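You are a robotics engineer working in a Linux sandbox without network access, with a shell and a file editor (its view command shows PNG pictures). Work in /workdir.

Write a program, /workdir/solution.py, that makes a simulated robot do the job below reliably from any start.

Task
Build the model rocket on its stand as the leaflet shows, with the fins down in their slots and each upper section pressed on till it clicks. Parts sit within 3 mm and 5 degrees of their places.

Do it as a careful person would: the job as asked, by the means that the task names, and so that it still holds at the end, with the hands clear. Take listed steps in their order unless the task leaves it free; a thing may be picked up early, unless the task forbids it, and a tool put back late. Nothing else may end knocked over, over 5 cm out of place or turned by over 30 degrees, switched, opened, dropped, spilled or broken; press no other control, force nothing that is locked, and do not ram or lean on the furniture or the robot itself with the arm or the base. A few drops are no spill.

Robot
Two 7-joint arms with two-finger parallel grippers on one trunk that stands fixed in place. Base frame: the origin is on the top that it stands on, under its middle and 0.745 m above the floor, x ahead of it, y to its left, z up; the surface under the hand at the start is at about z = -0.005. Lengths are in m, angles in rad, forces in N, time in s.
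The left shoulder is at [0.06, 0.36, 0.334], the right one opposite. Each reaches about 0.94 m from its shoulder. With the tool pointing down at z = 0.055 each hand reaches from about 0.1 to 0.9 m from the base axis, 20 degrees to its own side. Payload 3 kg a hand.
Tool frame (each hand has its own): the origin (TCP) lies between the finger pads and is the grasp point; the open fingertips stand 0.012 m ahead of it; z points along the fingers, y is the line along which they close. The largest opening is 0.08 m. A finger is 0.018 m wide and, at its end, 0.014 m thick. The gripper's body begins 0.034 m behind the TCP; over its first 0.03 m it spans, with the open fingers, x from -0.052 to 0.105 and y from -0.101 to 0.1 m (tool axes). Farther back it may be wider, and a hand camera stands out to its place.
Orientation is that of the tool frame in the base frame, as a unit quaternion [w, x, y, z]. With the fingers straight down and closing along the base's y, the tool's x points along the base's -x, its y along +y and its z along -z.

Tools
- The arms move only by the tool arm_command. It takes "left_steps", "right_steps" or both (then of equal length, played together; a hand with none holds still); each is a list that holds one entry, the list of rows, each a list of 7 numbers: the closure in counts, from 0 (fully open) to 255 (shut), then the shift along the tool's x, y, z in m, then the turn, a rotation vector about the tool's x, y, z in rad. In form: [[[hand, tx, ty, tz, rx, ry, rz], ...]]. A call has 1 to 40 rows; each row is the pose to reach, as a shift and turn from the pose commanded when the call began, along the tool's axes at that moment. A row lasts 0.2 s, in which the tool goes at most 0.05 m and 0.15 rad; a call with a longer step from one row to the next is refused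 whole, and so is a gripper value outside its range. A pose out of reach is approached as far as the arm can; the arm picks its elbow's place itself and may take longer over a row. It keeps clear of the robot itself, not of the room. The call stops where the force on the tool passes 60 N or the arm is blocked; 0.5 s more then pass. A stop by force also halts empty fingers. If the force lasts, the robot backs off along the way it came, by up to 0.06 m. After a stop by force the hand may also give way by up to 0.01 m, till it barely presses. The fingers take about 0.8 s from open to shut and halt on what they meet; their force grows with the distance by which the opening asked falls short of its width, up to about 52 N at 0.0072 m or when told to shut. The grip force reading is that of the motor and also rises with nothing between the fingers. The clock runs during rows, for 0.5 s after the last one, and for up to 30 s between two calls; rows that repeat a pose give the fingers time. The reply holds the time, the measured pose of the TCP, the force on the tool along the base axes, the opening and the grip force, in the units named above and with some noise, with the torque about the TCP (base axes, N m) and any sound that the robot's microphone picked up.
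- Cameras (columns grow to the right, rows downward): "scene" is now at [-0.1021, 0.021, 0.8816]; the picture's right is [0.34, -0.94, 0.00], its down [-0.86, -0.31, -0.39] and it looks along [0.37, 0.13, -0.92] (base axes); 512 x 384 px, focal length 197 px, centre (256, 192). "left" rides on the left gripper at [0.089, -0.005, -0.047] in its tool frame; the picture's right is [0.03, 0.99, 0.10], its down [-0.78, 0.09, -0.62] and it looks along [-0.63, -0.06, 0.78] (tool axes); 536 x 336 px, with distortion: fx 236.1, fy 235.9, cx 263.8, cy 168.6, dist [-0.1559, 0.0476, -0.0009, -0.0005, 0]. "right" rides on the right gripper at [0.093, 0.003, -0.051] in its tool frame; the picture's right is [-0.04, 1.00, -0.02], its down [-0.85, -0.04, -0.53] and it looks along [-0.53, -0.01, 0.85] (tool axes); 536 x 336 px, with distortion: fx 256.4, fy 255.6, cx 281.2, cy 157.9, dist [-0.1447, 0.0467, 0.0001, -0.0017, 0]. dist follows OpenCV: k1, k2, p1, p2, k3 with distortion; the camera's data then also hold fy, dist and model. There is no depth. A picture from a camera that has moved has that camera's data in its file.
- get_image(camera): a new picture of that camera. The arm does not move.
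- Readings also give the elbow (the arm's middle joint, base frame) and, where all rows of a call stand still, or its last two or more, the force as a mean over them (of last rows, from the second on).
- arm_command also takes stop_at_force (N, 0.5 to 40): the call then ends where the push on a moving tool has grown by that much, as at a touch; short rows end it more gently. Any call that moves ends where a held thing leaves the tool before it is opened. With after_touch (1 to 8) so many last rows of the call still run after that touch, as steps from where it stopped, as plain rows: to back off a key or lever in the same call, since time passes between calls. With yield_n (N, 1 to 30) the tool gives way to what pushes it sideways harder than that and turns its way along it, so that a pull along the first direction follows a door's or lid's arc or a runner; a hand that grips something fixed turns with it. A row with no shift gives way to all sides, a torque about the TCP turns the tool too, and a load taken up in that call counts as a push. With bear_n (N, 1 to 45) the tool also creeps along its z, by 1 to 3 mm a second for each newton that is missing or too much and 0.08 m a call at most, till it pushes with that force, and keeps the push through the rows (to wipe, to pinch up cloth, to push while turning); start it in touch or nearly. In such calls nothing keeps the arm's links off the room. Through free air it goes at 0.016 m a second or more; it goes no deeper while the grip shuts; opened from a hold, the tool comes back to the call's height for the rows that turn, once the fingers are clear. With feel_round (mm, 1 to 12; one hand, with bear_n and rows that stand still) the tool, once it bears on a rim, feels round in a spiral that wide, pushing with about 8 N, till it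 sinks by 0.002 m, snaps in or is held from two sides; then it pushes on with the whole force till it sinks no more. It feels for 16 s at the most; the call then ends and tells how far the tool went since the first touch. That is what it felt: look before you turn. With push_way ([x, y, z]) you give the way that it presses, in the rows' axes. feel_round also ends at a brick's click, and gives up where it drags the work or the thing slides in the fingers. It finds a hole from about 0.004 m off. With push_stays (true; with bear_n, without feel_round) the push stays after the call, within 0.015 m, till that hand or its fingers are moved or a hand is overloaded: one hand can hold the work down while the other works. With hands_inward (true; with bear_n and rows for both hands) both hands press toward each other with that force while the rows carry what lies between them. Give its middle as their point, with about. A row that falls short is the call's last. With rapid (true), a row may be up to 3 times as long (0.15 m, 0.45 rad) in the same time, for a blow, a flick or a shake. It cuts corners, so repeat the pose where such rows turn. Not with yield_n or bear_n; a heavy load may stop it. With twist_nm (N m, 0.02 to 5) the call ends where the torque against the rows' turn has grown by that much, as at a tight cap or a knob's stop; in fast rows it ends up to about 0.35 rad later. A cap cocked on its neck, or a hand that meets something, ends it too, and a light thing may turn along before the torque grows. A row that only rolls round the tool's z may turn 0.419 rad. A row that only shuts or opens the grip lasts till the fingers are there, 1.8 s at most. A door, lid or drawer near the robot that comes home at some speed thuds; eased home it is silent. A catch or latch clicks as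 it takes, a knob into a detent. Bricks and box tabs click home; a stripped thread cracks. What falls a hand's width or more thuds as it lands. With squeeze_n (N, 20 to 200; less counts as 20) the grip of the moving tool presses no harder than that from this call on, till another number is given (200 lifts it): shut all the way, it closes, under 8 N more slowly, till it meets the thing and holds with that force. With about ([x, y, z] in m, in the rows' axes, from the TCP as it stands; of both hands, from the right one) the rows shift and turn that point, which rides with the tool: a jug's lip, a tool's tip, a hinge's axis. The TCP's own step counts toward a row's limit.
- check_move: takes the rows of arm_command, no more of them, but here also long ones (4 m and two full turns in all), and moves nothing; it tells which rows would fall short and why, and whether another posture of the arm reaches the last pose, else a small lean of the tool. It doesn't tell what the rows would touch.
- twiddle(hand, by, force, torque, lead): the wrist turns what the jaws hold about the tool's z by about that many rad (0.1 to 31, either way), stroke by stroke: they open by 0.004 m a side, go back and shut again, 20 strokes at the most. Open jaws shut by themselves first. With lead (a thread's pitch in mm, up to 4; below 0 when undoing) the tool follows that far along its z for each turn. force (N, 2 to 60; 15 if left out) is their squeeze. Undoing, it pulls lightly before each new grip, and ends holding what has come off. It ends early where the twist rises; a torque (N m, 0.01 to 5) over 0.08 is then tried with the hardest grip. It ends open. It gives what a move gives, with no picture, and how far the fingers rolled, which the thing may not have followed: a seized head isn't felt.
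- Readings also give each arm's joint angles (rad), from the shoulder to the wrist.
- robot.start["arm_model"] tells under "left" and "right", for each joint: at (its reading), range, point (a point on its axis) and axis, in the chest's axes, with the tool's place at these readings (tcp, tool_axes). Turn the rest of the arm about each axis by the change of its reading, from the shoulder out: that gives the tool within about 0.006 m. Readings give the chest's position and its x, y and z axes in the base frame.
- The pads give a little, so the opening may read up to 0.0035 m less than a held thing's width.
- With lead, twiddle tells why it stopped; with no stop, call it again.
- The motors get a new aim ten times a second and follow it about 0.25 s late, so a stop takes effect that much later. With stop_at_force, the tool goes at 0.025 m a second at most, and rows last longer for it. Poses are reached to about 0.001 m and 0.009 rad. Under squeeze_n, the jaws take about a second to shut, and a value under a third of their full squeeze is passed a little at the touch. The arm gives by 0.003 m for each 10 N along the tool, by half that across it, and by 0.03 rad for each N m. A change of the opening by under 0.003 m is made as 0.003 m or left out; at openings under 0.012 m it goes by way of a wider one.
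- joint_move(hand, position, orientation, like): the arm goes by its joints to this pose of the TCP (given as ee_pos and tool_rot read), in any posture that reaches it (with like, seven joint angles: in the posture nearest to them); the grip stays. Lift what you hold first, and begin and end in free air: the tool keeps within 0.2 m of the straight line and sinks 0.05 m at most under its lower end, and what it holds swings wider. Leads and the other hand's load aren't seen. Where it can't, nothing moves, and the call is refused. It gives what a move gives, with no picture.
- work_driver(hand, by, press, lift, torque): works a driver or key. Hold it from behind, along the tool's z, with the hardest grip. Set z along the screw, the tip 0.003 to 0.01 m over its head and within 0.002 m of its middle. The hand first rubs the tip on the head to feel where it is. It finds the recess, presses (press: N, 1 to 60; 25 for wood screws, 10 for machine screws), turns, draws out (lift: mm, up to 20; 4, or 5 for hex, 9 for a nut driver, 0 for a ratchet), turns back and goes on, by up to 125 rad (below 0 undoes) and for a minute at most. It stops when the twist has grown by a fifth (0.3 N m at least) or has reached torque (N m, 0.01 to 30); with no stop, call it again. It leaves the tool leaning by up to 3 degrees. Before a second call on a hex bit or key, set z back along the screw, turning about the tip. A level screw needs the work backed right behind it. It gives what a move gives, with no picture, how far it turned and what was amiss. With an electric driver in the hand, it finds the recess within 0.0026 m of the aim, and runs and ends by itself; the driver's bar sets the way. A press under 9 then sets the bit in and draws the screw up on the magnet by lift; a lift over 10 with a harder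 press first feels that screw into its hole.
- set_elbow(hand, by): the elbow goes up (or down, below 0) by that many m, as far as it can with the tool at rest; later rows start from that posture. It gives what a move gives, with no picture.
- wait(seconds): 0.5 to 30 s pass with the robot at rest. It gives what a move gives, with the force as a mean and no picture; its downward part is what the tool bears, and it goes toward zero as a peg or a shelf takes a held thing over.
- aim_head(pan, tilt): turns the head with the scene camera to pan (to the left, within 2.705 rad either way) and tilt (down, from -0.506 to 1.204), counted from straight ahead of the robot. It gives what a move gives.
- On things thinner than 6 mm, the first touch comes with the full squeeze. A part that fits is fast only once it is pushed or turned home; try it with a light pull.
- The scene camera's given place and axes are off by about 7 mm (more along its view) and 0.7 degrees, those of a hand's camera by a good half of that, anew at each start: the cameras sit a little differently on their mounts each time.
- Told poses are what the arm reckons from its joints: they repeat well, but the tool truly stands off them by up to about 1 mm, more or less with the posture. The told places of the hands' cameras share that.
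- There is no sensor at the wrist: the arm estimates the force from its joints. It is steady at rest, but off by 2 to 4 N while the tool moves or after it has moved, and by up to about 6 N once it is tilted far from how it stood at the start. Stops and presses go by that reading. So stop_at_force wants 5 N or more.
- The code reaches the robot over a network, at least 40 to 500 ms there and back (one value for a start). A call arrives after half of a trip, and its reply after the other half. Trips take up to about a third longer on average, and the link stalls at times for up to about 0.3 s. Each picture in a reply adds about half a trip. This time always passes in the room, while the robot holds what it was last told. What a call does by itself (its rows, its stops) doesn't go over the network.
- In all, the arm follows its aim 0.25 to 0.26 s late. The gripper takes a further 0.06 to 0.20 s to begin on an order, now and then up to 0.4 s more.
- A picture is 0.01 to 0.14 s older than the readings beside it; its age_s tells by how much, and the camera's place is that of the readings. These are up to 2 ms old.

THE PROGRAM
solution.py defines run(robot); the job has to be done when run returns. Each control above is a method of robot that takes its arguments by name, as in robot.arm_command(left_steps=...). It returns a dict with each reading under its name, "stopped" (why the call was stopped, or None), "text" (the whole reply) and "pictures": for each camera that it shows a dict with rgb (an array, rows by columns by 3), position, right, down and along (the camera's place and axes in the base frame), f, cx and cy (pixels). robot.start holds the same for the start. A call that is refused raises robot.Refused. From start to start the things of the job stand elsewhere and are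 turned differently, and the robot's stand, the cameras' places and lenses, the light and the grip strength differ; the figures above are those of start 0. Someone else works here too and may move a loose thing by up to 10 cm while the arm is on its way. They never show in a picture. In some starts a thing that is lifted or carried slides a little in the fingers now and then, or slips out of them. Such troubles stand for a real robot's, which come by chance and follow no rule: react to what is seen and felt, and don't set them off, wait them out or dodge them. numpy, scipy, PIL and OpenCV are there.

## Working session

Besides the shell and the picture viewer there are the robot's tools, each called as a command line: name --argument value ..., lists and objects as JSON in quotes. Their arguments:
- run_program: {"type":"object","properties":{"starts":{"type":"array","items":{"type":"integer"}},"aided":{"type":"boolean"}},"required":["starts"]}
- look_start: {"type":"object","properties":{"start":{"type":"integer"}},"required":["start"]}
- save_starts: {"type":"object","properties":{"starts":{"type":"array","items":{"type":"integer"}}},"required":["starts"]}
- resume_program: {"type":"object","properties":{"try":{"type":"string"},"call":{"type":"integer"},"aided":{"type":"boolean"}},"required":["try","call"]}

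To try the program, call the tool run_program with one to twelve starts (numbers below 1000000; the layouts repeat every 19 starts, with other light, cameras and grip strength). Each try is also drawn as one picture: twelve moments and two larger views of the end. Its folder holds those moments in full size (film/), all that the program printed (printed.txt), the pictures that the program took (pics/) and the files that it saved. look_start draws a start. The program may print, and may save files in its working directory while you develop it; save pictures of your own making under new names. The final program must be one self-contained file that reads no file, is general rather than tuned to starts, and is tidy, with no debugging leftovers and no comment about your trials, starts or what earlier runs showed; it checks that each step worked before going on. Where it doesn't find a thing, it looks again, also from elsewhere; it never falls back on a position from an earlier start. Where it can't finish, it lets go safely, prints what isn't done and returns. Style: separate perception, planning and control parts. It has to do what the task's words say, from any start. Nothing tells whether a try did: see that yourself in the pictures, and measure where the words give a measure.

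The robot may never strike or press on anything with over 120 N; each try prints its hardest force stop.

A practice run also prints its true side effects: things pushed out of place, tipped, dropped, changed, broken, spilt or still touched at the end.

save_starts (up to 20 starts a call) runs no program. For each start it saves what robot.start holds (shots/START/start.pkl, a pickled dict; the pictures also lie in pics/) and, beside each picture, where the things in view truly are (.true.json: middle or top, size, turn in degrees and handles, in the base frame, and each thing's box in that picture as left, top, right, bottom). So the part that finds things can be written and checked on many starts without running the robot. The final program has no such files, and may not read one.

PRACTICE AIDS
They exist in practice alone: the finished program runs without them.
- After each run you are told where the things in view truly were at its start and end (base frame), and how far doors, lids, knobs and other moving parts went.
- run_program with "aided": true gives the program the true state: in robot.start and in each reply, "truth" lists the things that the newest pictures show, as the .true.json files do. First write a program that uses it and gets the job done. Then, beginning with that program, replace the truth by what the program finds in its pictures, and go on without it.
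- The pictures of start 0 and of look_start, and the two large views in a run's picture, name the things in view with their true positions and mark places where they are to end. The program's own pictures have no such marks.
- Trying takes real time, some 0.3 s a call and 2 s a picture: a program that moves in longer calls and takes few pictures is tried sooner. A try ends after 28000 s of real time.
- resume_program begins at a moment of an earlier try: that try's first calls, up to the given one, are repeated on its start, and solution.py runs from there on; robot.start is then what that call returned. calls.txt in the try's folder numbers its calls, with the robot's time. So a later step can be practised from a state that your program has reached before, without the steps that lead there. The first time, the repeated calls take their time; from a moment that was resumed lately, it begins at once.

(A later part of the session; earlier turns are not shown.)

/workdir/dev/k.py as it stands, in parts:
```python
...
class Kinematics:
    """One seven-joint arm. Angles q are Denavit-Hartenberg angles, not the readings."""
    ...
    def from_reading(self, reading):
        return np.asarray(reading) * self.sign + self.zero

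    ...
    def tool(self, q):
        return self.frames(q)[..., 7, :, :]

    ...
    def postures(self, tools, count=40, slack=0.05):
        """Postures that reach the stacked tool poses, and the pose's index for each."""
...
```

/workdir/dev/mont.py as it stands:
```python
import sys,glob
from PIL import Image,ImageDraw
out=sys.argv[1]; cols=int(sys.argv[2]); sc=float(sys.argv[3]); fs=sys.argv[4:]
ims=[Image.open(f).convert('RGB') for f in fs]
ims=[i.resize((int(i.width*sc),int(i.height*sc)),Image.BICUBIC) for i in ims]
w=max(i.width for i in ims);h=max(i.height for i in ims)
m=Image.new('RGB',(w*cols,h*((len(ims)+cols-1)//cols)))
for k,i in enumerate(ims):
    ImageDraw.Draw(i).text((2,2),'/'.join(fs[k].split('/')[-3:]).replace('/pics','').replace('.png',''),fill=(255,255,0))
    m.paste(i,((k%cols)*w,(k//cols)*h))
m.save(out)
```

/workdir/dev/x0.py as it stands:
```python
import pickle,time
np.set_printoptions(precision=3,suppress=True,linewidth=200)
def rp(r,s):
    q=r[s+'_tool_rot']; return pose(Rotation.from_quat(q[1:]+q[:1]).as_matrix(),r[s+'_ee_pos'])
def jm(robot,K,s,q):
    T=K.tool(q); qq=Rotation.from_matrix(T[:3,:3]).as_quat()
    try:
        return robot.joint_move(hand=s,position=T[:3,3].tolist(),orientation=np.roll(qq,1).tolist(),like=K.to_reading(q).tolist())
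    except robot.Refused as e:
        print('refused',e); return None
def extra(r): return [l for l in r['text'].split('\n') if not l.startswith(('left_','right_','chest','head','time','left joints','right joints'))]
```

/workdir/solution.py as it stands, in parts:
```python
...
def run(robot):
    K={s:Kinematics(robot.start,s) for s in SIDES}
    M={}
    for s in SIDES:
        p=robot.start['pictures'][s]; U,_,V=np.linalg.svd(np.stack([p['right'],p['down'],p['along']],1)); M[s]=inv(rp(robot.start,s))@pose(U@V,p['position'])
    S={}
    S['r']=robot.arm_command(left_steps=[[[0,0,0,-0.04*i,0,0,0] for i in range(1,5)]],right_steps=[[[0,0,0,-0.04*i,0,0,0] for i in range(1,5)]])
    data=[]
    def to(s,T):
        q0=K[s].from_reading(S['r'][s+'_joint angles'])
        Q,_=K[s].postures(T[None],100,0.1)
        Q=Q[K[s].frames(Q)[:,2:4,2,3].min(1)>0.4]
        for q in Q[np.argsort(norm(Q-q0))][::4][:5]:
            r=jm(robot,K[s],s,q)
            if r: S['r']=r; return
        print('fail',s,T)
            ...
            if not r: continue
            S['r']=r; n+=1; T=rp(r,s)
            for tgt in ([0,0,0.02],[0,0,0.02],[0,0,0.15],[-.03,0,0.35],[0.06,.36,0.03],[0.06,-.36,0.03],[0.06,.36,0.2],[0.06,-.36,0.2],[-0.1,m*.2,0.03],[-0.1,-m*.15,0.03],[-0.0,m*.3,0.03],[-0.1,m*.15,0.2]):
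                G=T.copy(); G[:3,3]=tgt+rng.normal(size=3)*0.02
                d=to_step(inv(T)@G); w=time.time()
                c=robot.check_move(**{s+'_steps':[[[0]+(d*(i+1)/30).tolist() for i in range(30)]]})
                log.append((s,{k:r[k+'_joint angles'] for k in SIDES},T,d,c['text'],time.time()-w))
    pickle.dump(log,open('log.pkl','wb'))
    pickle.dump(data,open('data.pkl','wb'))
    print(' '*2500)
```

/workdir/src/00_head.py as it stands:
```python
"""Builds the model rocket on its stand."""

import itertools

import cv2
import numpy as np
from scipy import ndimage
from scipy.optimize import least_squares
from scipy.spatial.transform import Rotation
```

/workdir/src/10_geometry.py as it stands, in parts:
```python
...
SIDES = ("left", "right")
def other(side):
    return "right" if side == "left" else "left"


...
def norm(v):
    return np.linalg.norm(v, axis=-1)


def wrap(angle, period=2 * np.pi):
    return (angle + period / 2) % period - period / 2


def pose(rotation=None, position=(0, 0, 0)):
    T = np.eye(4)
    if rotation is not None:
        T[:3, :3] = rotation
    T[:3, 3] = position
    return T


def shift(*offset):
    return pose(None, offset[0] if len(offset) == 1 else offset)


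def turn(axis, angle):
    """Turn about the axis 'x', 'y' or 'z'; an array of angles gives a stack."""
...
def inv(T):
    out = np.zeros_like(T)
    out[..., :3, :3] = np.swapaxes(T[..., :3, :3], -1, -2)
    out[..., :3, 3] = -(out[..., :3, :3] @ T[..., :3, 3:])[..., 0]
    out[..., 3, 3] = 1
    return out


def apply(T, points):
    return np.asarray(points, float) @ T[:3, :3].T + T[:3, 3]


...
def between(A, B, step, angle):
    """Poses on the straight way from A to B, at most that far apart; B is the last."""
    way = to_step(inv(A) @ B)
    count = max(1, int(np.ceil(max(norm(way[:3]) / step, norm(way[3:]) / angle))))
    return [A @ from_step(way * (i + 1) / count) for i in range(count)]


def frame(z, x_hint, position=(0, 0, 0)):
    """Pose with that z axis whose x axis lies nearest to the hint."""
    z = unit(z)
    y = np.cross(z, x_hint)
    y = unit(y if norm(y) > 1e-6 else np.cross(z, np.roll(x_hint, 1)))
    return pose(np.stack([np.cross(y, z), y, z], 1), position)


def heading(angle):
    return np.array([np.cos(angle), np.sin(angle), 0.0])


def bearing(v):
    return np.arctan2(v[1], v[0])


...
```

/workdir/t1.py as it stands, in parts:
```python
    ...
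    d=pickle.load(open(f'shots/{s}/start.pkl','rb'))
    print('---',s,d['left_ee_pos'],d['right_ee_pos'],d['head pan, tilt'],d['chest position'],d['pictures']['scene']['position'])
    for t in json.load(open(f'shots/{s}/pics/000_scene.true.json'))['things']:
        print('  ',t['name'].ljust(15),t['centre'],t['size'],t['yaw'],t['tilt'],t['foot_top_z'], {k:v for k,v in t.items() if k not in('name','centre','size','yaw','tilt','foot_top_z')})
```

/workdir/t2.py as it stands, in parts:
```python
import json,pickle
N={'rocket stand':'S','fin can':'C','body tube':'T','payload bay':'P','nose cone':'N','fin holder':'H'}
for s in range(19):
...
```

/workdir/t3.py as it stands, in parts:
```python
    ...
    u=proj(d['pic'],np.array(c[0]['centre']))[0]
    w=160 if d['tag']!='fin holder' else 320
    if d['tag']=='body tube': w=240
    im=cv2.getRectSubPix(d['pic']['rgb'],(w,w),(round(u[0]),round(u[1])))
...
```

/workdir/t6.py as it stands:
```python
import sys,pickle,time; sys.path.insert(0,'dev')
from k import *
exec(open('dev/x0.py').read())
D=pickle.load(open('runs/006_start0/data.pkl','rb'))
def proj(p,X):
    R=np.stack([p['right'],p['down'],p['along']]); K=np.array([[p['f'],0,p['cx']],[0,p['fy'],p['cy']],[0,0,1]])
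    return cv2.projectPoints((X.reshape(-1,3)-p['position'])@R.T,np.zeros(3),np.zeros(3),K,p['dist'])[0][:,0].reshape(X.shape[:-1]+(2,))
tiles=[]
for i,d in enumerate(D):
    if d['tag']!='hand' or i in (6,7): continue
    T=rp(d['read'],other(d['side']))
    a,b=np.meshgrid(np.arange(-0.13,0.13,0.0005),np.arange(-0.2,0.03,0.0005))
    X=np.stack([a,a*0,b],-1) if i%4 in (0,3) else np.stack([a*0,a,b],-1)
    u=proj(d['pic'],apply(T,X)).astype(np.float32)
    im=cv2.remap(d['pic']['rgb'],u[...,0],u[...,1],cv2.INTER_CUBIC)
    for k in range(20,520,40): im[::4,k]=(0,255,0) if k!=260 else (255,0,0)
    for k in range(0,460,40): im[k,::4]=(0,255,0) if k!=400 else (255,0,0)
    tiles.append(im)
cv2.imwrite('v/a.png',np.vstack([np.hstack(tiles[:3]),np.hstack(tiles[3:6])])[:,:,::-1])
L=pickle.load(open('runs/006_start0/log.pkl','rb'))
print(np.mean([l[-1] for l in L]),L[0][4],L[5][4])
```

View /workdir/v/a.png

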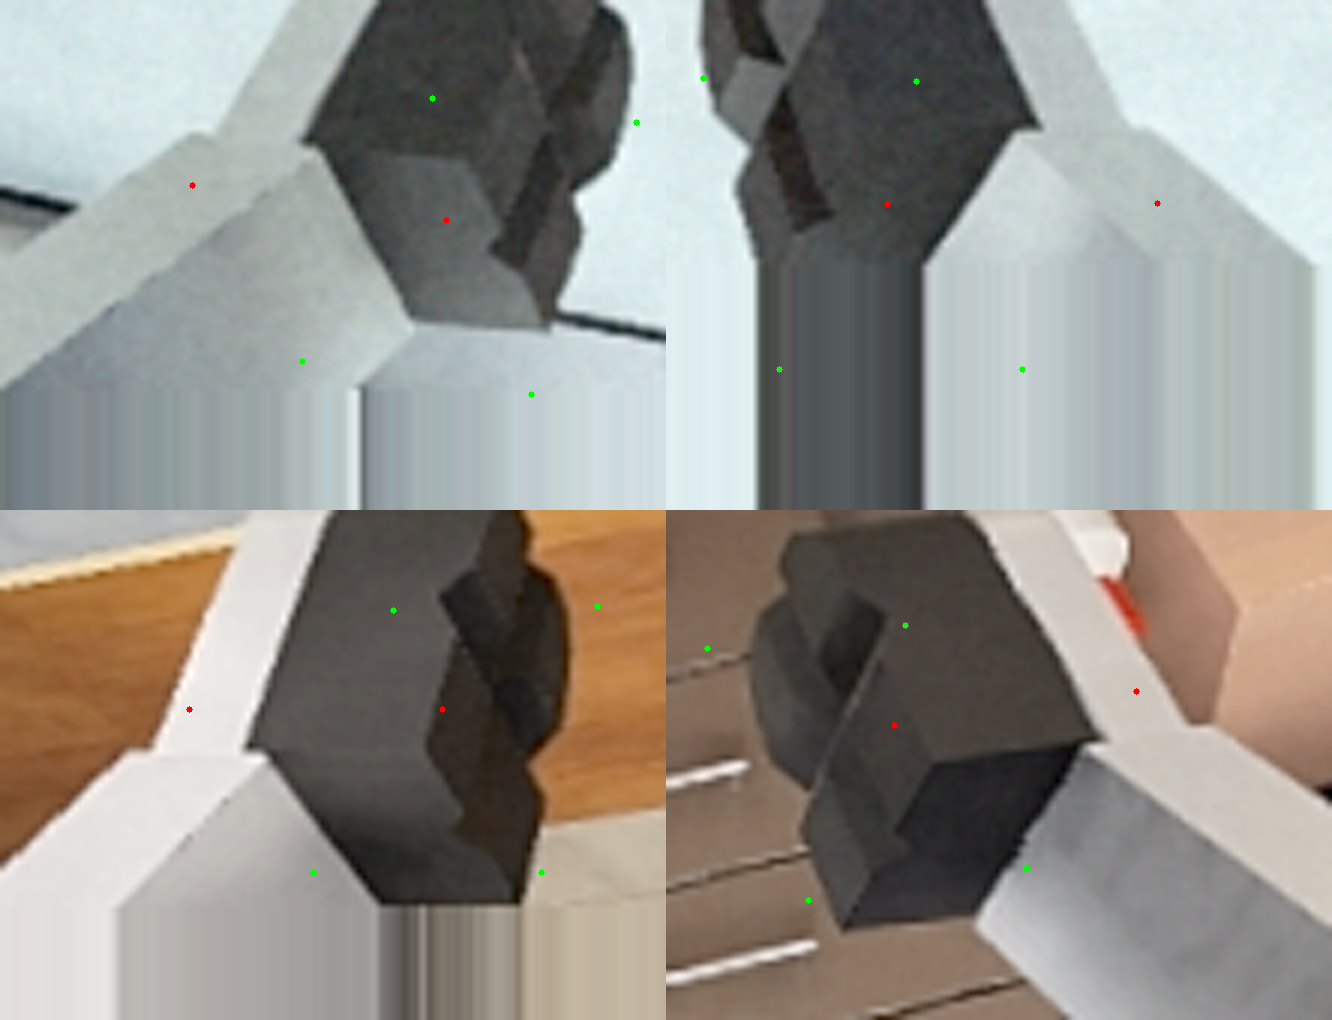

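```bash
cd /workdir; cat > src/42_space.py <<'E'
# ======================================================================================
# PLANNING: free space and ways through it
# ======================================================================================

def beads(first, last, radius, count):
    """Balls (x, y, z, radius) in a row."""
    return np.c_[np.linspace(first, last, count), np.full(count, radius)]


LINK_BALLS = [np.vstack(rows) for rows in (
    (beads((0, -.075, 0), (0, -.03, 0), .058, 2), beads((0, -.03, -.06), (0, 0, -.17), .058, 3)),
    (beads((0, 0, .03), (0, 0, .075), .058, 2), beads((0, -.06, .03), (0, -.17, 0), .058, 3)),
    (beads((0, 0, -.1), (.02, .02, -.05), .057, 2), beads((.083, .02, 0), (.083, .06, 0), .054, 2)),
    (beads((0, 0, .02), (0, 0, .06), .054, 2), beads((-.06, .05, .02), (-.083, .1, 0), .057, 2)),
    (beads((0, 0, -.22), (0, .04, -.17), .055, 2), beads((0, .07, -.13), (0, .09, -.06), .035, 3),
     beads((0, .05, 0), (0, .08, 0), .05, 2)),
    ((0, 0, 0, .052), beads((.088, .035, 0), (.088, -.01, 0), .05, 2)),
    ((0, 0, .075, .047), (.03, .03, .082, .03), (.052, .052, .085, .026)))]
LINK_OF_BALL = np.concatenate([np.full(len(b), i) for i, b in enumerate(LINK_BALLS)])
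HAND_BALLS = np.vstack(
    [beads((x, -.093, -.044), (x, .093, -.044), .011, 16) for x in (-.009, .009)]
    + [beads((0, -.082, z), (0, .082, z), .025, 7) for z in (-.06, -.082)]
    + [beads((-.045, y, -.057), (-.045, y, -.074), .013, 2) for y in (-.007, .007)]
    + [beads((.035, 0, -.092), (.07, 0, -.077), .012, 3), (.097, 0, -.063, .025)])


def hand_balls(opening):
    """The gripper with its camera and fingers, in the tool frame."""
    finger = np.vstack(
        [beads((x, .007, .0055), (x, .007, -.002), .0068, 2) for x in (-.003, .003)]
        + [beads((x, .002, .0105), (x, .012, .0105), .002, 2) for x in (-.0075, .0075)]
        + [beads((0, .013, -.011), (0, .018, -.028), .0105, 3)])
    finger[:, 1] += opening / 2
    return np.vstack([HAND_BALLS, finger, finger * [1, -1, 1, 1]])


def carry(T, balls):
    """Middles of the balls for each of the stacked poses."""
    return balls[:, :3] @ np.swapaxes(T[..., :3, :3], -1, -2) + T[..., None, :3, 3]


class Solid:
    """A prism with rounded upright edges: a box, a cylinder or something between."""

    def __init__(self, T, half, radius=0.0, margin=0.0):
        self.to_local, self.middle = inv(T), T[:3, 3]
        self.half, self.radius, self.margin = np.array(half, float), radius, margin
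        self.extent = abs(T[:3, :3]) @ (self.half + [radius, radius, 0]) + margin

    def distance(self, points):
        p = abs(apply(self.to_local, points)) - self.half
        side = norm(np.maximum(p[:, :2], 0)) + np.minimum(p[:, :2].max(1), 0) - self.radius
        outside = np.hypot(np.maximum(side, 0), np.maximum(p[:, 2], 0))
        return outside + np.minimum(np.maximum(side, p[:, 2]), 0) - self.margin


def trunk_solids(shoulders):
    """The camera mast and the feet of the arms."""
    solids = [Solid(shift(0, 0, .02), (0, 0, .02), .06, .004),
              Solid(shift(-.055, 0, .07), (.115, .03, .03), 0, .004),
              Solid(frame((-.16, 0, .75), (1, 0, 0), (-.085, 0, .475)), (.005, 0, .42), .021, .004),
              Solid(shift(-.13, 0, .92), (.06, .08, .06), 0, .02)]
    for x, y, _ in shoulders:
        solids += [Solid(shift(x - .04, y, .035), (.04, .02, .035), .075, .014),
                   Solid(shift(x - .015, y, .07), (.015, 0, .075), .06, .034)]
    return solids


class Space:
    """Clearances of one arm, with a given opening and load, from all that stands still."""

    RANGE = 0.04        # larger clearances are all the same
    LINK_ROOM = 0.015   # the links need that much more than the hand: the elbow may stray

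    def __init__(self, kin, solids, other_arm, floor, opening, load=None):
        self.kin, self.solids, self.other_arm, self.floor = kin, solids, other_arm, floor
        self.hand = hand_balls(opening)
        if load is not None:
            self.hand = np.vstack([self.hand, load])
        self.link_radii = np.concatenate(LINK_BALLS)[:, 3]

    def ball_clearance(self, middles, radii):
        points = middles.reshape(-1, 3)
        gap = points[:, 2] - self.floor
        if len(points):
            reach = radii.max() + self.RANGE
            x, y, z = np.ascontiguousarray(points.T)
            low, high = points.min(0), points.max(0)

            def within(a, b):
                if (a > high).any() or (b < low).any():
                    return []
                return np.flatnonzero((z < b[2]) & (z > a[2]) & (x > a[0]) & (x < b[0])
                                      & (y > a[1]) & (y < b[1]))

            for solid in self.solids:
                near = within(solid.middle - solid.extent - reach, solid.middle + solid.extent + reach)
                if len(near):
                    gap[near] = np.minimum(gap[near], solid.distance(points[near]))
            for balls in self.other_arm:
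                near = within((balls[:, :3] - balls[:, 3:]).min(0) - reach,
                              (balls[:, :3] + balls[:, 3:]).max(0) + reach)
                if len(near):
                    apart = cdist(points[near], balls[:, :3]) - balls[:, 3]
                    gap[near] = np.minimum(gap[near], apart.min(1))
        return (gap.reshape(middles.shape[:-1]) - radii).min(-1, initial=self.RANGE)

    def hand_clearance(self, tools):
        return self.ball_clearance(carry(tools, self.hand), self.hand[:, 3])

    def link_clearance(self, q, frames=None):
        frames = self.kin.frames(q) if frames is None else frames
        middles = np.concatenate([carry(frames[:, i], b) for i, b in enumerate(LINK_BALLS)], 1)
        free, upper, wrist = LINK_OF_BALL >= 2, LINK_OF_BALL < 2, LINK_OF_BALL >= 5
        gap = self.ball_clearance(middles[:, free], self.link_radii[free] + self.LINK_ROOM)
        big = self.hand[self.hand[:, 3] > 0.012]
        outer = np.concatenate([middles[:, wrist], carry(frames[:, 7], big), frames[:, 7:, :3, 3]], 1)
        radii = np.r_[self.link_radii[wrist], big[:, 3], 0.05]
        apart = norm(outer[:, :, None] - middles[:, None, upper])
        own = (apart - radii[:, None] - self.link_radii[upper]).min((1, 2), initial=1)
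        return np.minimum(gap, own - 0.04)

    def clearance(self, q):
        frames = self.kin.frames(q)
        return np.minimum(self.link_clearance(q, frames), self.hand_clearance(frames[:, 7]))


def arm_obstacle(kin, q):
    """The resting arm as groups of balls, with the room that the robot keeps around it."""
    frames = kin.frames(q)
    groups = LINK_BALLS + [np.vstack([HAND_BALLS[HAND_BALLS[:, 3] > 0.012],
                                      beads((0, -.045, -.01), (0, .045, -.01), .025, 3)])]
    placed = [np.c_[carry(T, balls), balls[:, 3] + 0.016] for T, balls in zip(frames, groups)]
    return [np.vstack(placed[:2]), np.vstack(placed[2:5]), np.vstack(placed[5:])]


class Router:
    """Finds a way in joint space: straight if possible, else by two random trees."""

    ROOM = 0.025

    def __init__(self, space, start, goal):
        self.space, self.ends = space, np.array([start, goal])
        self.end_room = space.clearance(self.ends) - 0.003
        self.random = np.random.default_rng(0)

    def free_part(self, a, b):
        """The share of the straight move from a to b that is free."""
        count = int(norm(b - a) / 0.05) + 1
        q = np.linspace(a, b, count + 1)[1:]
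        need = (self.end_room + 0.04 * norm(q[:, None] - self.ends)).min(1)
        blocked = np.flatnonzero(self.space.clearance(q) < np.minimum(need, self.ROOM))
        return blocked[0] / count if len(blocked) else 1.0

    def grow(self, tree, target, limit):
        nodes, parents = tree
        nearest = int(norm(np.array(nodes) - target).argmin())
        share = min(1.0, limit / max(norm(target - nodes[nearest]), 1e-9))
        step = (target - nodes[nearest]) * share
        part = self.free_part(nodes[nearest], nodes[nearest] + step)
        if part > 0:
            nodes.append(nodes[nearest] + step * (1 if part == 1 else 0.8 * part))
            parents.append(nearest)
        return part

    def find(self, tries=400):
        if self.free_part(*self.ends) == 1:
            return list(self.ends)
        kin = self.space.kin
        trees = [([q], [-1]) for q in self.ends]
        for attempt in range(tries):
            middle = self.ends[0] + (self.ends[1] - self.ends[0]) * self.random.random()
            target = middle + self.random.normal(size=7) * min(1.2, 0.3 + attempt / 100)
            target = np.clip(target, kin.low + 0.15, kin.high - 0.15)
            first, second = trees[attempt % 2], trees[1 - attempt % 2]
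            if self.grow(first, target, 1.2) > 0 and self.grow(second, first[0][-1], 99) == 1:
                halves = []
                for nodes, parents in trees:
                    chain = [len(nodes) - 1]
                    while parents[chain[-1]] >= 0:
                        chain.append(parents[chain[-1]])
                    halves.append([nodes[i] for i in chain])
                return self.shorten(halves[0][::-1] + halves[1][1:])
        return None

    def shorten(self, way):
        for _ in range(3):
            i = 1
            while i < len(way) - 1:
                before, after = way[i - 1], way[i + 1]
                if self.free_part(before, after) == 1:
                    del way[i]
                    continue
                drawn_in = 0.7 * way[i] + 0.15 * (before + after)
                if self.free_part(before, drawn_in) == 1 and self.free_part(drawn_in, after) == 1:
                    way[i] = drawn_in
                i += 1
        return way


def hops(kin, a, b):
    """Splits a joint move so that the robot has no reason to take another way than the straight."""
    track = kin.tool(np.linspace(a, b, 21))[:, :3, 3]
    stray = cdist(track, np.linspace(track[0], track[-1], 21)).min(1).max()
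    sag = min(track[0, 2], track[-1, 2]) - track[:, 2].min()
    if stray < 0.13 and sag < 0.025:
        return [b]
    return hops(kin, a, (a + b) / 2) + hops(kin, (a + b) / 2, b)


E
sed -i 's/^from scipy.spatial.transform/from scipy.spatial.distance import cdist\nfrom scipy.spatial.transform/' src/00_head.py
cat > dev/collect.py <<'E'
def run(robot):
    K={s:Kinematics(robot.start,s) for s in SIDES}
    M={}
    for s in SIDES:
        p=robot.start['pictures'][s]; U,_,V=np.linalg.svd(np.stack([p['right'],p['down'],p['along']],1)); M[s]=inv(rp(robot.start,s))@pose(U@V,p['position'])
    S={}; data=[]; TR={}
    def note(r):
        for t in r['truth']:
            L=TR.setdefault(t['name'],[])
            if t['name'] in('leaflet','rocket fin'): L[:]=[x for x in L if norm(np.subtract(x['centre'],t['centre']))>0.02]+[t]
            else: L[:]=[t]
    note(robot.start)
    floor=TR['rocket stand'][0]['foot_top_z'][0]
    S['r']=robot.arm_command(**{s+'_steps':[[[0,0,0,(robot.start[s+'_ee_pos'][2]-0.47)*i/6,0,0,0] for i in range(1,7)]] for s in SIDES})
    def cur(s): return K[s].from_reading(S['r'][s+'_joint angles'])
    def space(s):
        so=trunk_solids([K[k].shoulder for k in SIDES])
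        for L in TR.values():
            for t in L:
                h=np.array(t['size'])/2
                if t['tilt']>45: h=h[[2,1,0]]
                so.append(Solid(shift(t['centre'])@turn('z',np.radians(t['yaw'])),h,0,0.005))
        return Space(K[s],so,arm_obstacle(K[other(s)],cur(other(s))),floor,0.08)
    def goq(s,Q,sp):
        for q in Q:
            w=time.time(); way=Router(sp,cur(s),q).find()
            if way is None: print('noway',time.time()-w); continue
            for a,b in zip(way,way[1:]):
                for h in hops(K[s],a,b):
                    q0=cur(s); t0=S['r']['time_s']
                    r=jm(robot,K[s],s,h)
                    if r is None: print('REF',s,q0.round(3).tolist(),h.round(3).tolist(),cur(other(s)).round(3).tolist()); break
                    S['r']=r
                    if abs(cur(s)-h).max()>0.15 or extra(r): print('DEV',s,h,cur(s),extra(r))
                if r is None: break
            if r: return True
        return False
    def options(s,Ts,sp,cost=0):
        Ts=np.array(Ts); cost=np.zeros(len(Ts))+cost; ok=sp.hand_clearance(Ts)>0.015; Ts=Ts[ok]; cost=cost[ok]
        if not len(Ts): return np.zeros((0,7))
        Q,i=K[s].postures(Ts,60,0.15); ok=sp.link_clearance(Q)>0.015; Q=Q[ok]
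        return Q[np.argsort(norm(Q-cur(s))+cost[i[ok]]+2*np.maximum(0,0.55-K[s].frames(Q)[:,3,2,3])*5)]
    def snap(s,tag):
        if s!='scene': S['r']=robot.wait(seconds=0.5)
        r=robot.get_image(camera=s); note(r)
        data.append(dict(tag=tag,side=s,pic=r['pictures'][s],read={k:v for k,v in S['r'].items() if k not in('pictures','truth','text')},truth=r['truth']))
    def park(s):
        m=1 if s=='left' else -1
        return goq(s,[np.array([m*1.5,-0.25,0,-1.9,0,1.65,-m*0.78])],space(s))
    for s in SIDES: snap(s,'raised')
    park('right')
    for s in SIDES:
        m=1 if s=='left' else -1
        for pos,tgt,yaw in (((0.5,0.12,0.58),(0.48,0.1),0),((0.3,0.04,0.48),(0.22,0.08),-1.57),((0.42,0.35,0.58),(0.47,0.3),0.6),((0.36,0.6,0.55),(0.36,0.55),0)):
            pos=np.multiply(pos,[1,m,1]); T=frame(np.array([tgt[0],tgt[1]*m,0])-pos,heading(m*yaw+np.pi/2),pos)@inv(M[s]); sp=space(s)
            if goq(s,options(s,[T],sp)[::3][:3],sp): snap(s,'survey')
            else: print('fail survey',s,pos)
        park(s)
    robot.aim_head(pan=0.0,tilt=1.15); snap('scene','scene')
    rng=np.random.default_rng(int(robot.start['left_ee_pos'][0]*1e4))
    for s in ('right','left'):
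        for name in ('rocket stand','fin can','fin holder','body tube','payload bay','nose cone'):
            if name not in TR: continue
            c=np.array(TR[name][0]['centre'])
            best=min(SIDES,key=lambda k:abs(norm(c[:2]-K[k].shoulder[:2])-0.52))
            if best!=s: continue
            used=[]
            for n in range(3 if name[0] in 'rf' else 2):
                c=np.array(TR[name][0]['centre'])
                Ts=[];cs=[];az=[]
                tilt=rng.uniform(-0.4,0.6); d=rng.uniform(0.13,0.17)+0.02*(name[0]=='r')
                for yaw in np.arange(12)*np.pi/6:
                    for dd in (0,0.03,0.06):
                        T=turn('z',yaw)@turn('y',np.pi-tilt); C=T@M[s]
                        T[:3,3]=c-C[:3,2]*(d+dd)-C[:3,3]
                        if all(abs(wrap(yaw-u))>1.0 for u in used): Ts.append(T); cs.append(dd*60)
                sp=space(s)
                if goq(s,options(s,Ts,sp,np.array(cs))[::5][:3],sp):
                    snap(s,name); used.append(bearing(K[s].tool(cur(s))[:3,1])-np.pi/2)
                else: print('fail',name)
        if s=='right': park(s)
    pickle.dump(data,open('data.pkl','wb'))
    print(' '*2500)
E
cat src/00_head.py src/10_geometry.py src/40_kin.py src/42_space.py > dev/k.py; cat dev/k.py dev/x0.py dev/collect.py > solution.py
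```

```text
(no output)
```

run_program --starts '[0,1,6]' --aided true

```text
start 0: the program ran to its end; ended at 147 s after 107 calls; force stops 0; side effects: none; picture: runs/007_start0/film.png
truly, at the start (base frame, m): rocket stand middle [0.243, 0.085, 0.029], turned -99.0 degrees; fin can middle [0.314, 0.251, 0.023], turned 119.0 degrees; rocket fin middle [0.368, -0.014, 0.021], turned -15.0 degrees; body tube middle [0.107, 0.194, 0.015], turned -9.0 degrees; payload bay middle [0.369, 0.06, 0.013], turned -77.0 degrees; nose cone middle [0.371, 0.148, 0.008], turned 31.0 degrees; leaflet middle [0.568, 0.413, 0.117], turned 85.0 degrees; leaflet middle [0.559, -0.007, 0.117], turned -94.0 degrees; leaflet middle [0.479, -0.475, 0.117], turned -95.0 degrees; deck nut middle [0.731, -0.201, 0.002], turned 125.0 degrees; fin holder middle [0.356, -0.063, 0.003], turned -105.0 degrees; deck nut middle [0.81, -0.222, 0.002], turned 63.0 degrees; planet carrier middle [0.334, -0.424, 0.007], turned -124.0 degrees; flight camera middle [0.779, 0.348, 0.006], turned 16.0 degrees
truly, at the end (base frame, m): rocket stand middle [0.243, 0.085, 0.029], turned -99.0 degrees; fin can middle [0.314, 0.251, 0.023], turned 119.0 degrees; rocket fin middle [0.368, -0.014, 0.021], turned -15.0 degrees; rocket fin middle [0.355, -0.062, 0.021], turned -15.0 degrees; rocket fin middle [0.346, -0.111, 0.021], turned -15.0 degrees; body tube middle [0.107, 0.194, 0.015], turned -9.0 degrees; payload bay middle [0.369, 0.06, 0.013], turned -77.0 degrees; nose cone middle [0.371, 0.148, 0.008], turned 31.0 degrees; fin holder middle [0.356, -0.063, 0.003], turned -105.0 degrees; leaflet middle [0.559, -0.007, 0.117], turned -94.0 degrees; ring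 gear middle [0.195, -0.361, 0.009], turned -95.0 degrees; planet carrier middle [0.334, -0.424, 0.007], turned -124.0 degrees

start 1: the program ran to its end; ended at 102 s after 80 calls; force stops 0; side effects: none; picture: runs/007_start1/film.png
truly, at the start (base frame, m): rocket stand middle [0.254, 0.54, 0.028], turned 13.0 degrees; fin can middle [0.288, 0.749, 0.022], turned -65.0 degrees; rocket fin middle [0.469, 0.379, 0.02], turned -48.0 degrees; rocket fin middle [0.433, 0.347, 0.02], turned -48.0 degrees; rocket fin middle [0.398, 0.316, 0.02], turned -48.0 degrees; body tube middle [0.53, 0.639, 0.013], turned -146.0 degrees; payload bay middle [0.422, 0.539, 0.011], turned -9.0 degrees; nose cone middle [0.497, 0.497, 0.006], turned -99.0 degrees; leaflet middle [0.548, -0.061, 0.117], turned -99.0 degrees; planet carrier middle [0.405, 0.006, 0.004], turned -82.0 degrees; leaflet middle [0.646, 0.379, 0.117], turned -101.0 degrees; fin holder middle [0.434, 0.346, 0.0], turned -138.0 degrees; deck nut middle [0.86, 0.221, -0.002], turned 62.0 degrees
truly, at the end (base frame, m): rocket stand middle [0.254, 0.54, 0.028], turned 13.0 degrees; rocket fin middle [0.469, 0.379, 0.02], turned -48.0 degrees; rocket fin middle [0.433, 0.347, 0.02], turned -48.0 degrees; rocket fin middle [0.398, 0.316, 0.02], turned -48.0 degrees; body tube middle [0.53, 0.639, 0.013], turned -146.0 degrees; payload bay middle [0.422, 0.539, 0.011], turned -9.0 degrees; nose cone middle [0.497, 0.497, 0.006], turned -99.0 degrees; fin holder middle [0.434, 0.346, 0.0], turned -138.0 degrees; leaflet middle [0.646, 0.379, 0.117], turned -101.0 degrees; leaflet middle [0.745, 0.804, 0.117], turned 80.0 degrees

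start 6: the program ran to its end; ended at 178 s after 112 calls; force stops 0; side effects: none; picture: runs/007_start6/film.png
truly, at the start (base frame, m): rocket stand middle [0.284, 0.05, 0.032], turned -7.0 degrees; fin can middle [0.111, -0.115, 0.025], turned 28.0 degrees; body tube middle [0.028, 0.187, 0.017], turned -78.0 degrees; payload bay middle [0.114, 0.214, 0.015], turned -100.0 degrees; nose cone middle [0.197, -0.088, 0.01], turned 162.0 degrees; planet carrier middle [0.576, -0.341, 0.009], turned -82.0 degrees; leaflet middle [0.541, -0.002, 0.129], turned -59.0 degrees; leaflet middle [0.767, -0.39, 0.129], turned -64.0 degrees; leaflet middle [0.318, 0.377, 0.129], turned 121.0 degrees; ring gear middle [0.459, -0.458, 0.011], turned -59.0 degrees; fin holder middle [0.288, -0.167, 0.006], turned -89.0 degrees; gearbox bridge middle [0.633, -0.535, 0.0], turned -70.0 degrees; flight camera middle [0.547, 0.46, 0.007], turned 134.0 degrees; stub antenna middle [0.495, 0.522, 0.012], turned 171.0 degrees; deck plate middle [0.761, 0.177, 0.016], turned -103.0 degrees
truly, at the end (base frame, m): rocket stand middle [0.284, 0.05, 0.032], turned -7.0 degrees; fin can middle [0.111, -0.115, 0.025], turned 28.0 degrees; rocket fin middle [0.29, -0.117, 0.024], turned 2.0 degrees; rocket fin middle [0.29, -0.167, 0.024], turned 2.0 degrees; body tube middle [0.028, 0.187, 0.017], turned -78.0 degrees; payload bay middle [0.114, 0.214, 0.015], turned -100.0 degrees; nose cone middle [0.197, -0.088, 0.01], turned 162.0 degrees; fin holder middle [0.288, -0.167, 0.006], turned -89.0 degrees; leaflet middle [0.541, -0.002, 0.129], turned -59.0 degrees
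```

```bash
cd /workdir; for r in runs/00[789]*; do echo $r; cut -c1-250 $r/printed.txt | grep -v '^ *$' | head -20; done; python3 dev/mont.py v/a.png 4 0.75 $(ls runs/007*/pics/*.png | tail -n +6)
```

```text
runs/007_start0
runs/007_start1
fail body tube
fail body tube
fail nose cone
runs/007_start6
DEV right [-1.063 -0.025  0.573 -2.356 -0.291  2.281  0.67 ] [-0.895 -0.023  0.405 -2.354 -0.298  2.278  0.679] []
DEV right [ 0.137 -0.087  2.561 -0.888  2.214  1.454  0.782] [ 0.265 -0.103  2.398 -0.883  2.257  1.437  0.79 ] []
noway 0.7762212753295898
fail body tube
DEV right [ 0.823 -1.348  0.957 -1.666 -0.442  1.169  0.217] [ 1.21  -0.55   1.375 -1.559 -0.965  0.679  0.766] []
DEV right [ 1.271 -1.493  0.548 -1.496 -1.715  0.872  0.169] [-0.754 -0.689 -0.988 -1.545  0.792  1.58  -0.959] []
DEV right [ 0.862 -1.19   0.417 -2.073 -1.462  0.793 -0.691] [ 1.459 -0.965  0.38  -2.094 -1.915  0.301 -0.772] []
DEV left [ 0.626 -0.033 -0.24  -1.657  0.24   1.642 -0.5  ] [ 0.833 -0.035 -0.443 -1.656  0.234  1.643 -0.495] []
```

View /workdir/v/a.png

```text
read_image /workdir/v/a.png failed: ret.returncode=1, ret.stderr=b'convert: the picture is 1608x5760 pixels; each side may be at most 4096\n'
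```

```bash
cd /workdir; python3 dev/mont.py v/a.png 4 0.75 $(ls runs/007_start6/pics/*.png | tail -n +6)
```

```text
(no output)
```

View /workdir/v/a.png

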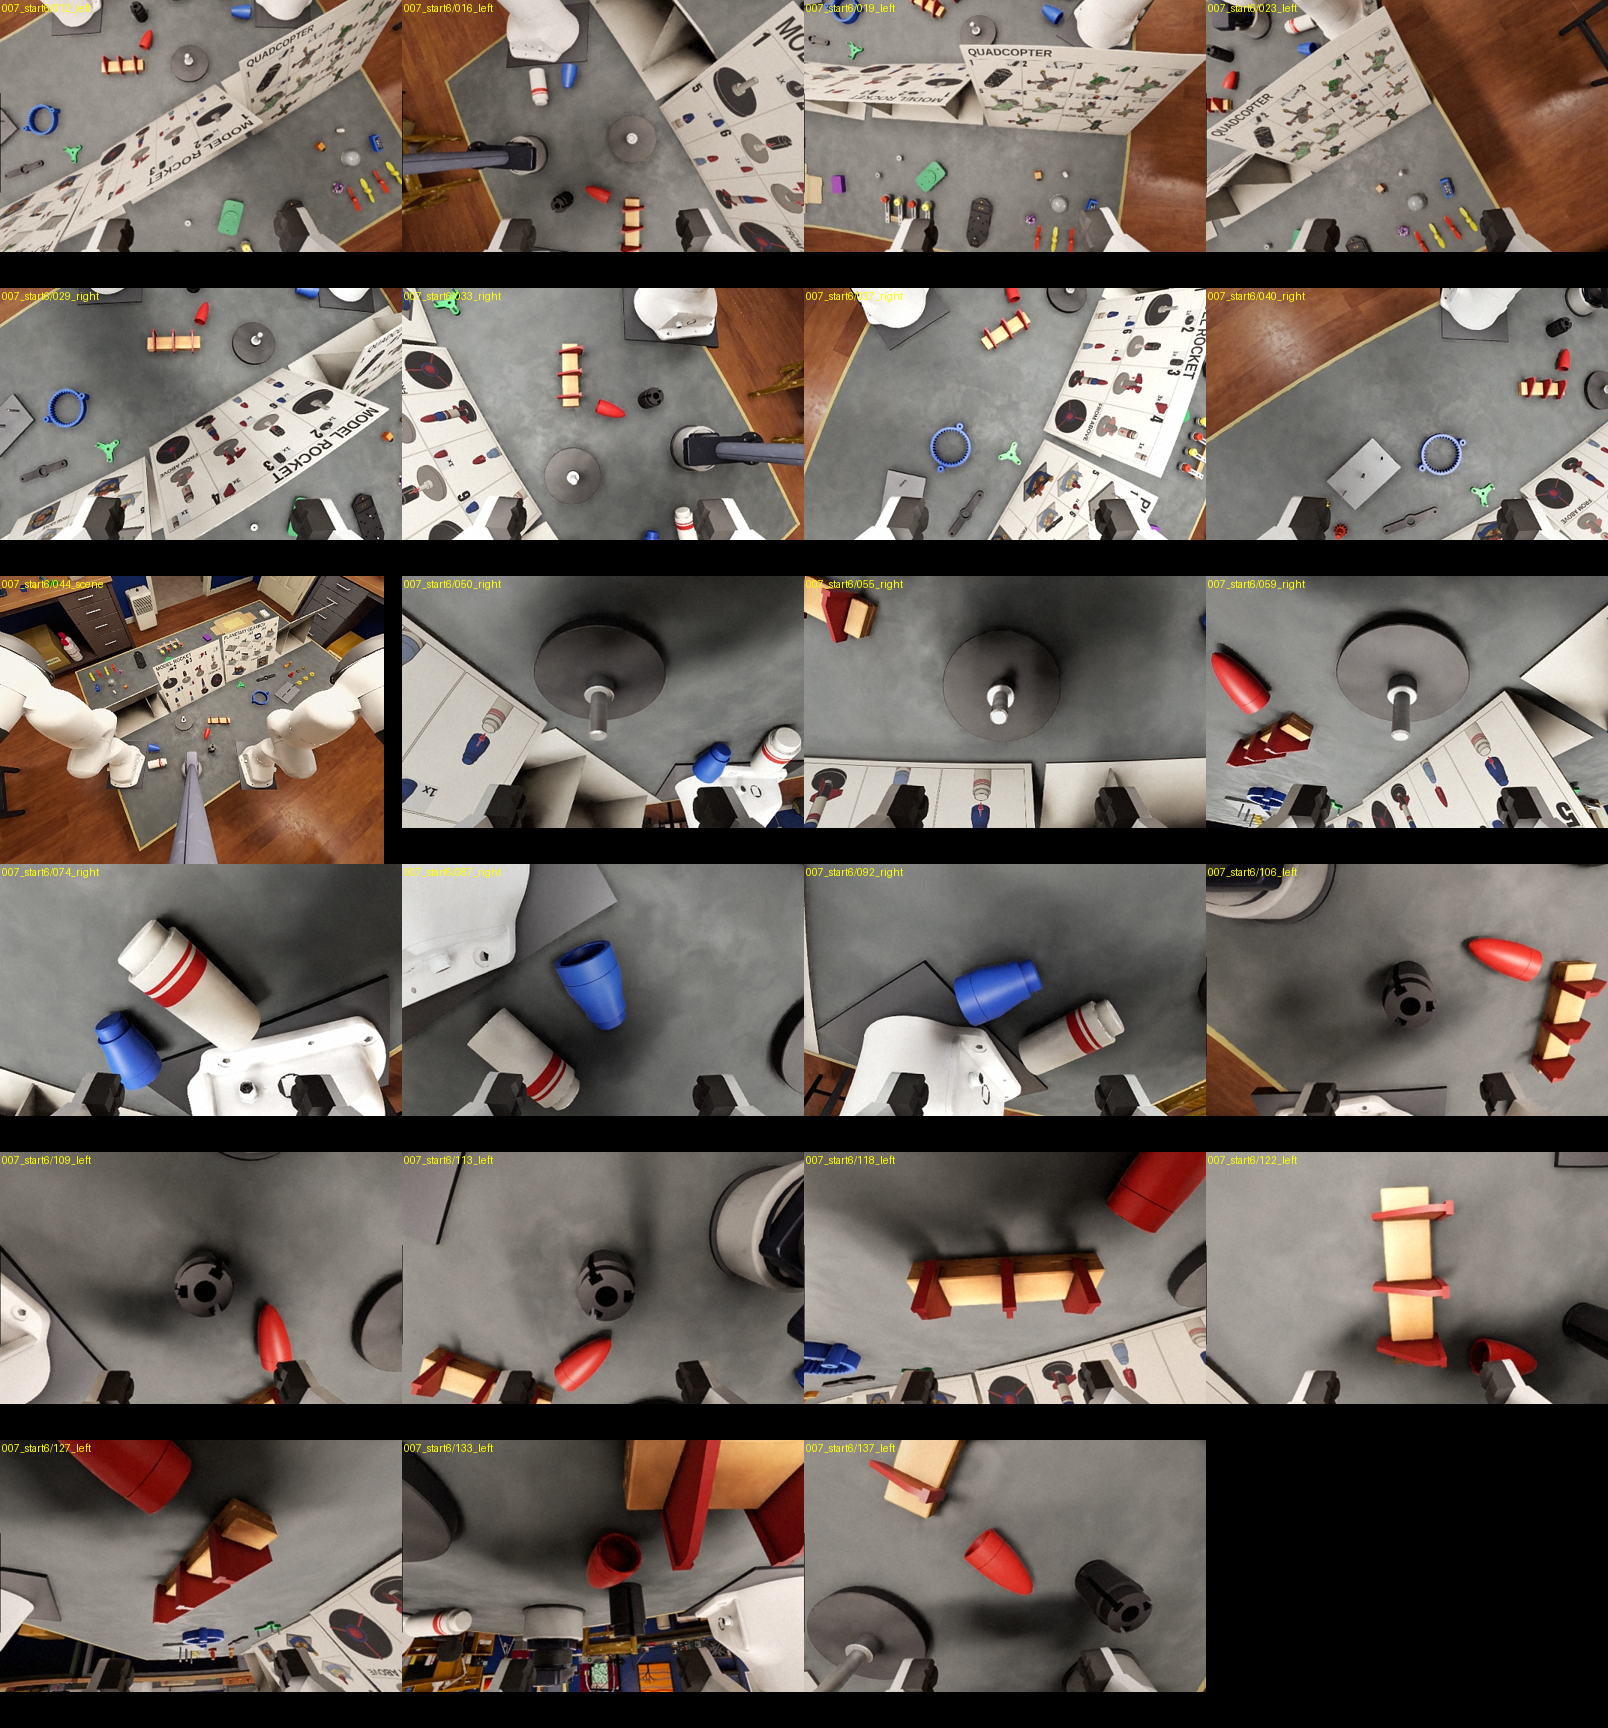

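```bash
cd /workdir; cat > t10.py <<'E'
exec(open('t6.py').read().split('tiles=[]')[0])
D=pickle.load(open('runs/007_start6/data.pkl','rb'))
tiles=[]
for d,z in ((D[3],0.0),(D[7],0.0),(D[10],0.0)):
    st=0.00125
    a,b=np.meshgrid(np.arange(-200,200)*st,np.arange(400,-400,-1)*st)
    X=np.stack([a,b,a*0+z],-1)
    p=d['pic']; p.setdefault('fy',p['f']); p.setdefault('dist',np.zeros(5))
    u=proj(p,X).astype(np.float32)
    im=cv2.remap(d['pic']['rgb'],u[...,0],u[...,1],cv2.INTER_CUBIC)
    for k in range(0,400,40): im[::4,k]=(0,255,0) if k!=200 else (255,0,0)
    for k in range(0,800,40): im[k,::4]=(0,255,0) if k!=400 else (255,0,0)
    tiles.append(im)
cv2.imwrite('v/a.png',np.hstack(tiles)[:,:,::-1])
E
python3 t10.py
```

```text
(no output)
```

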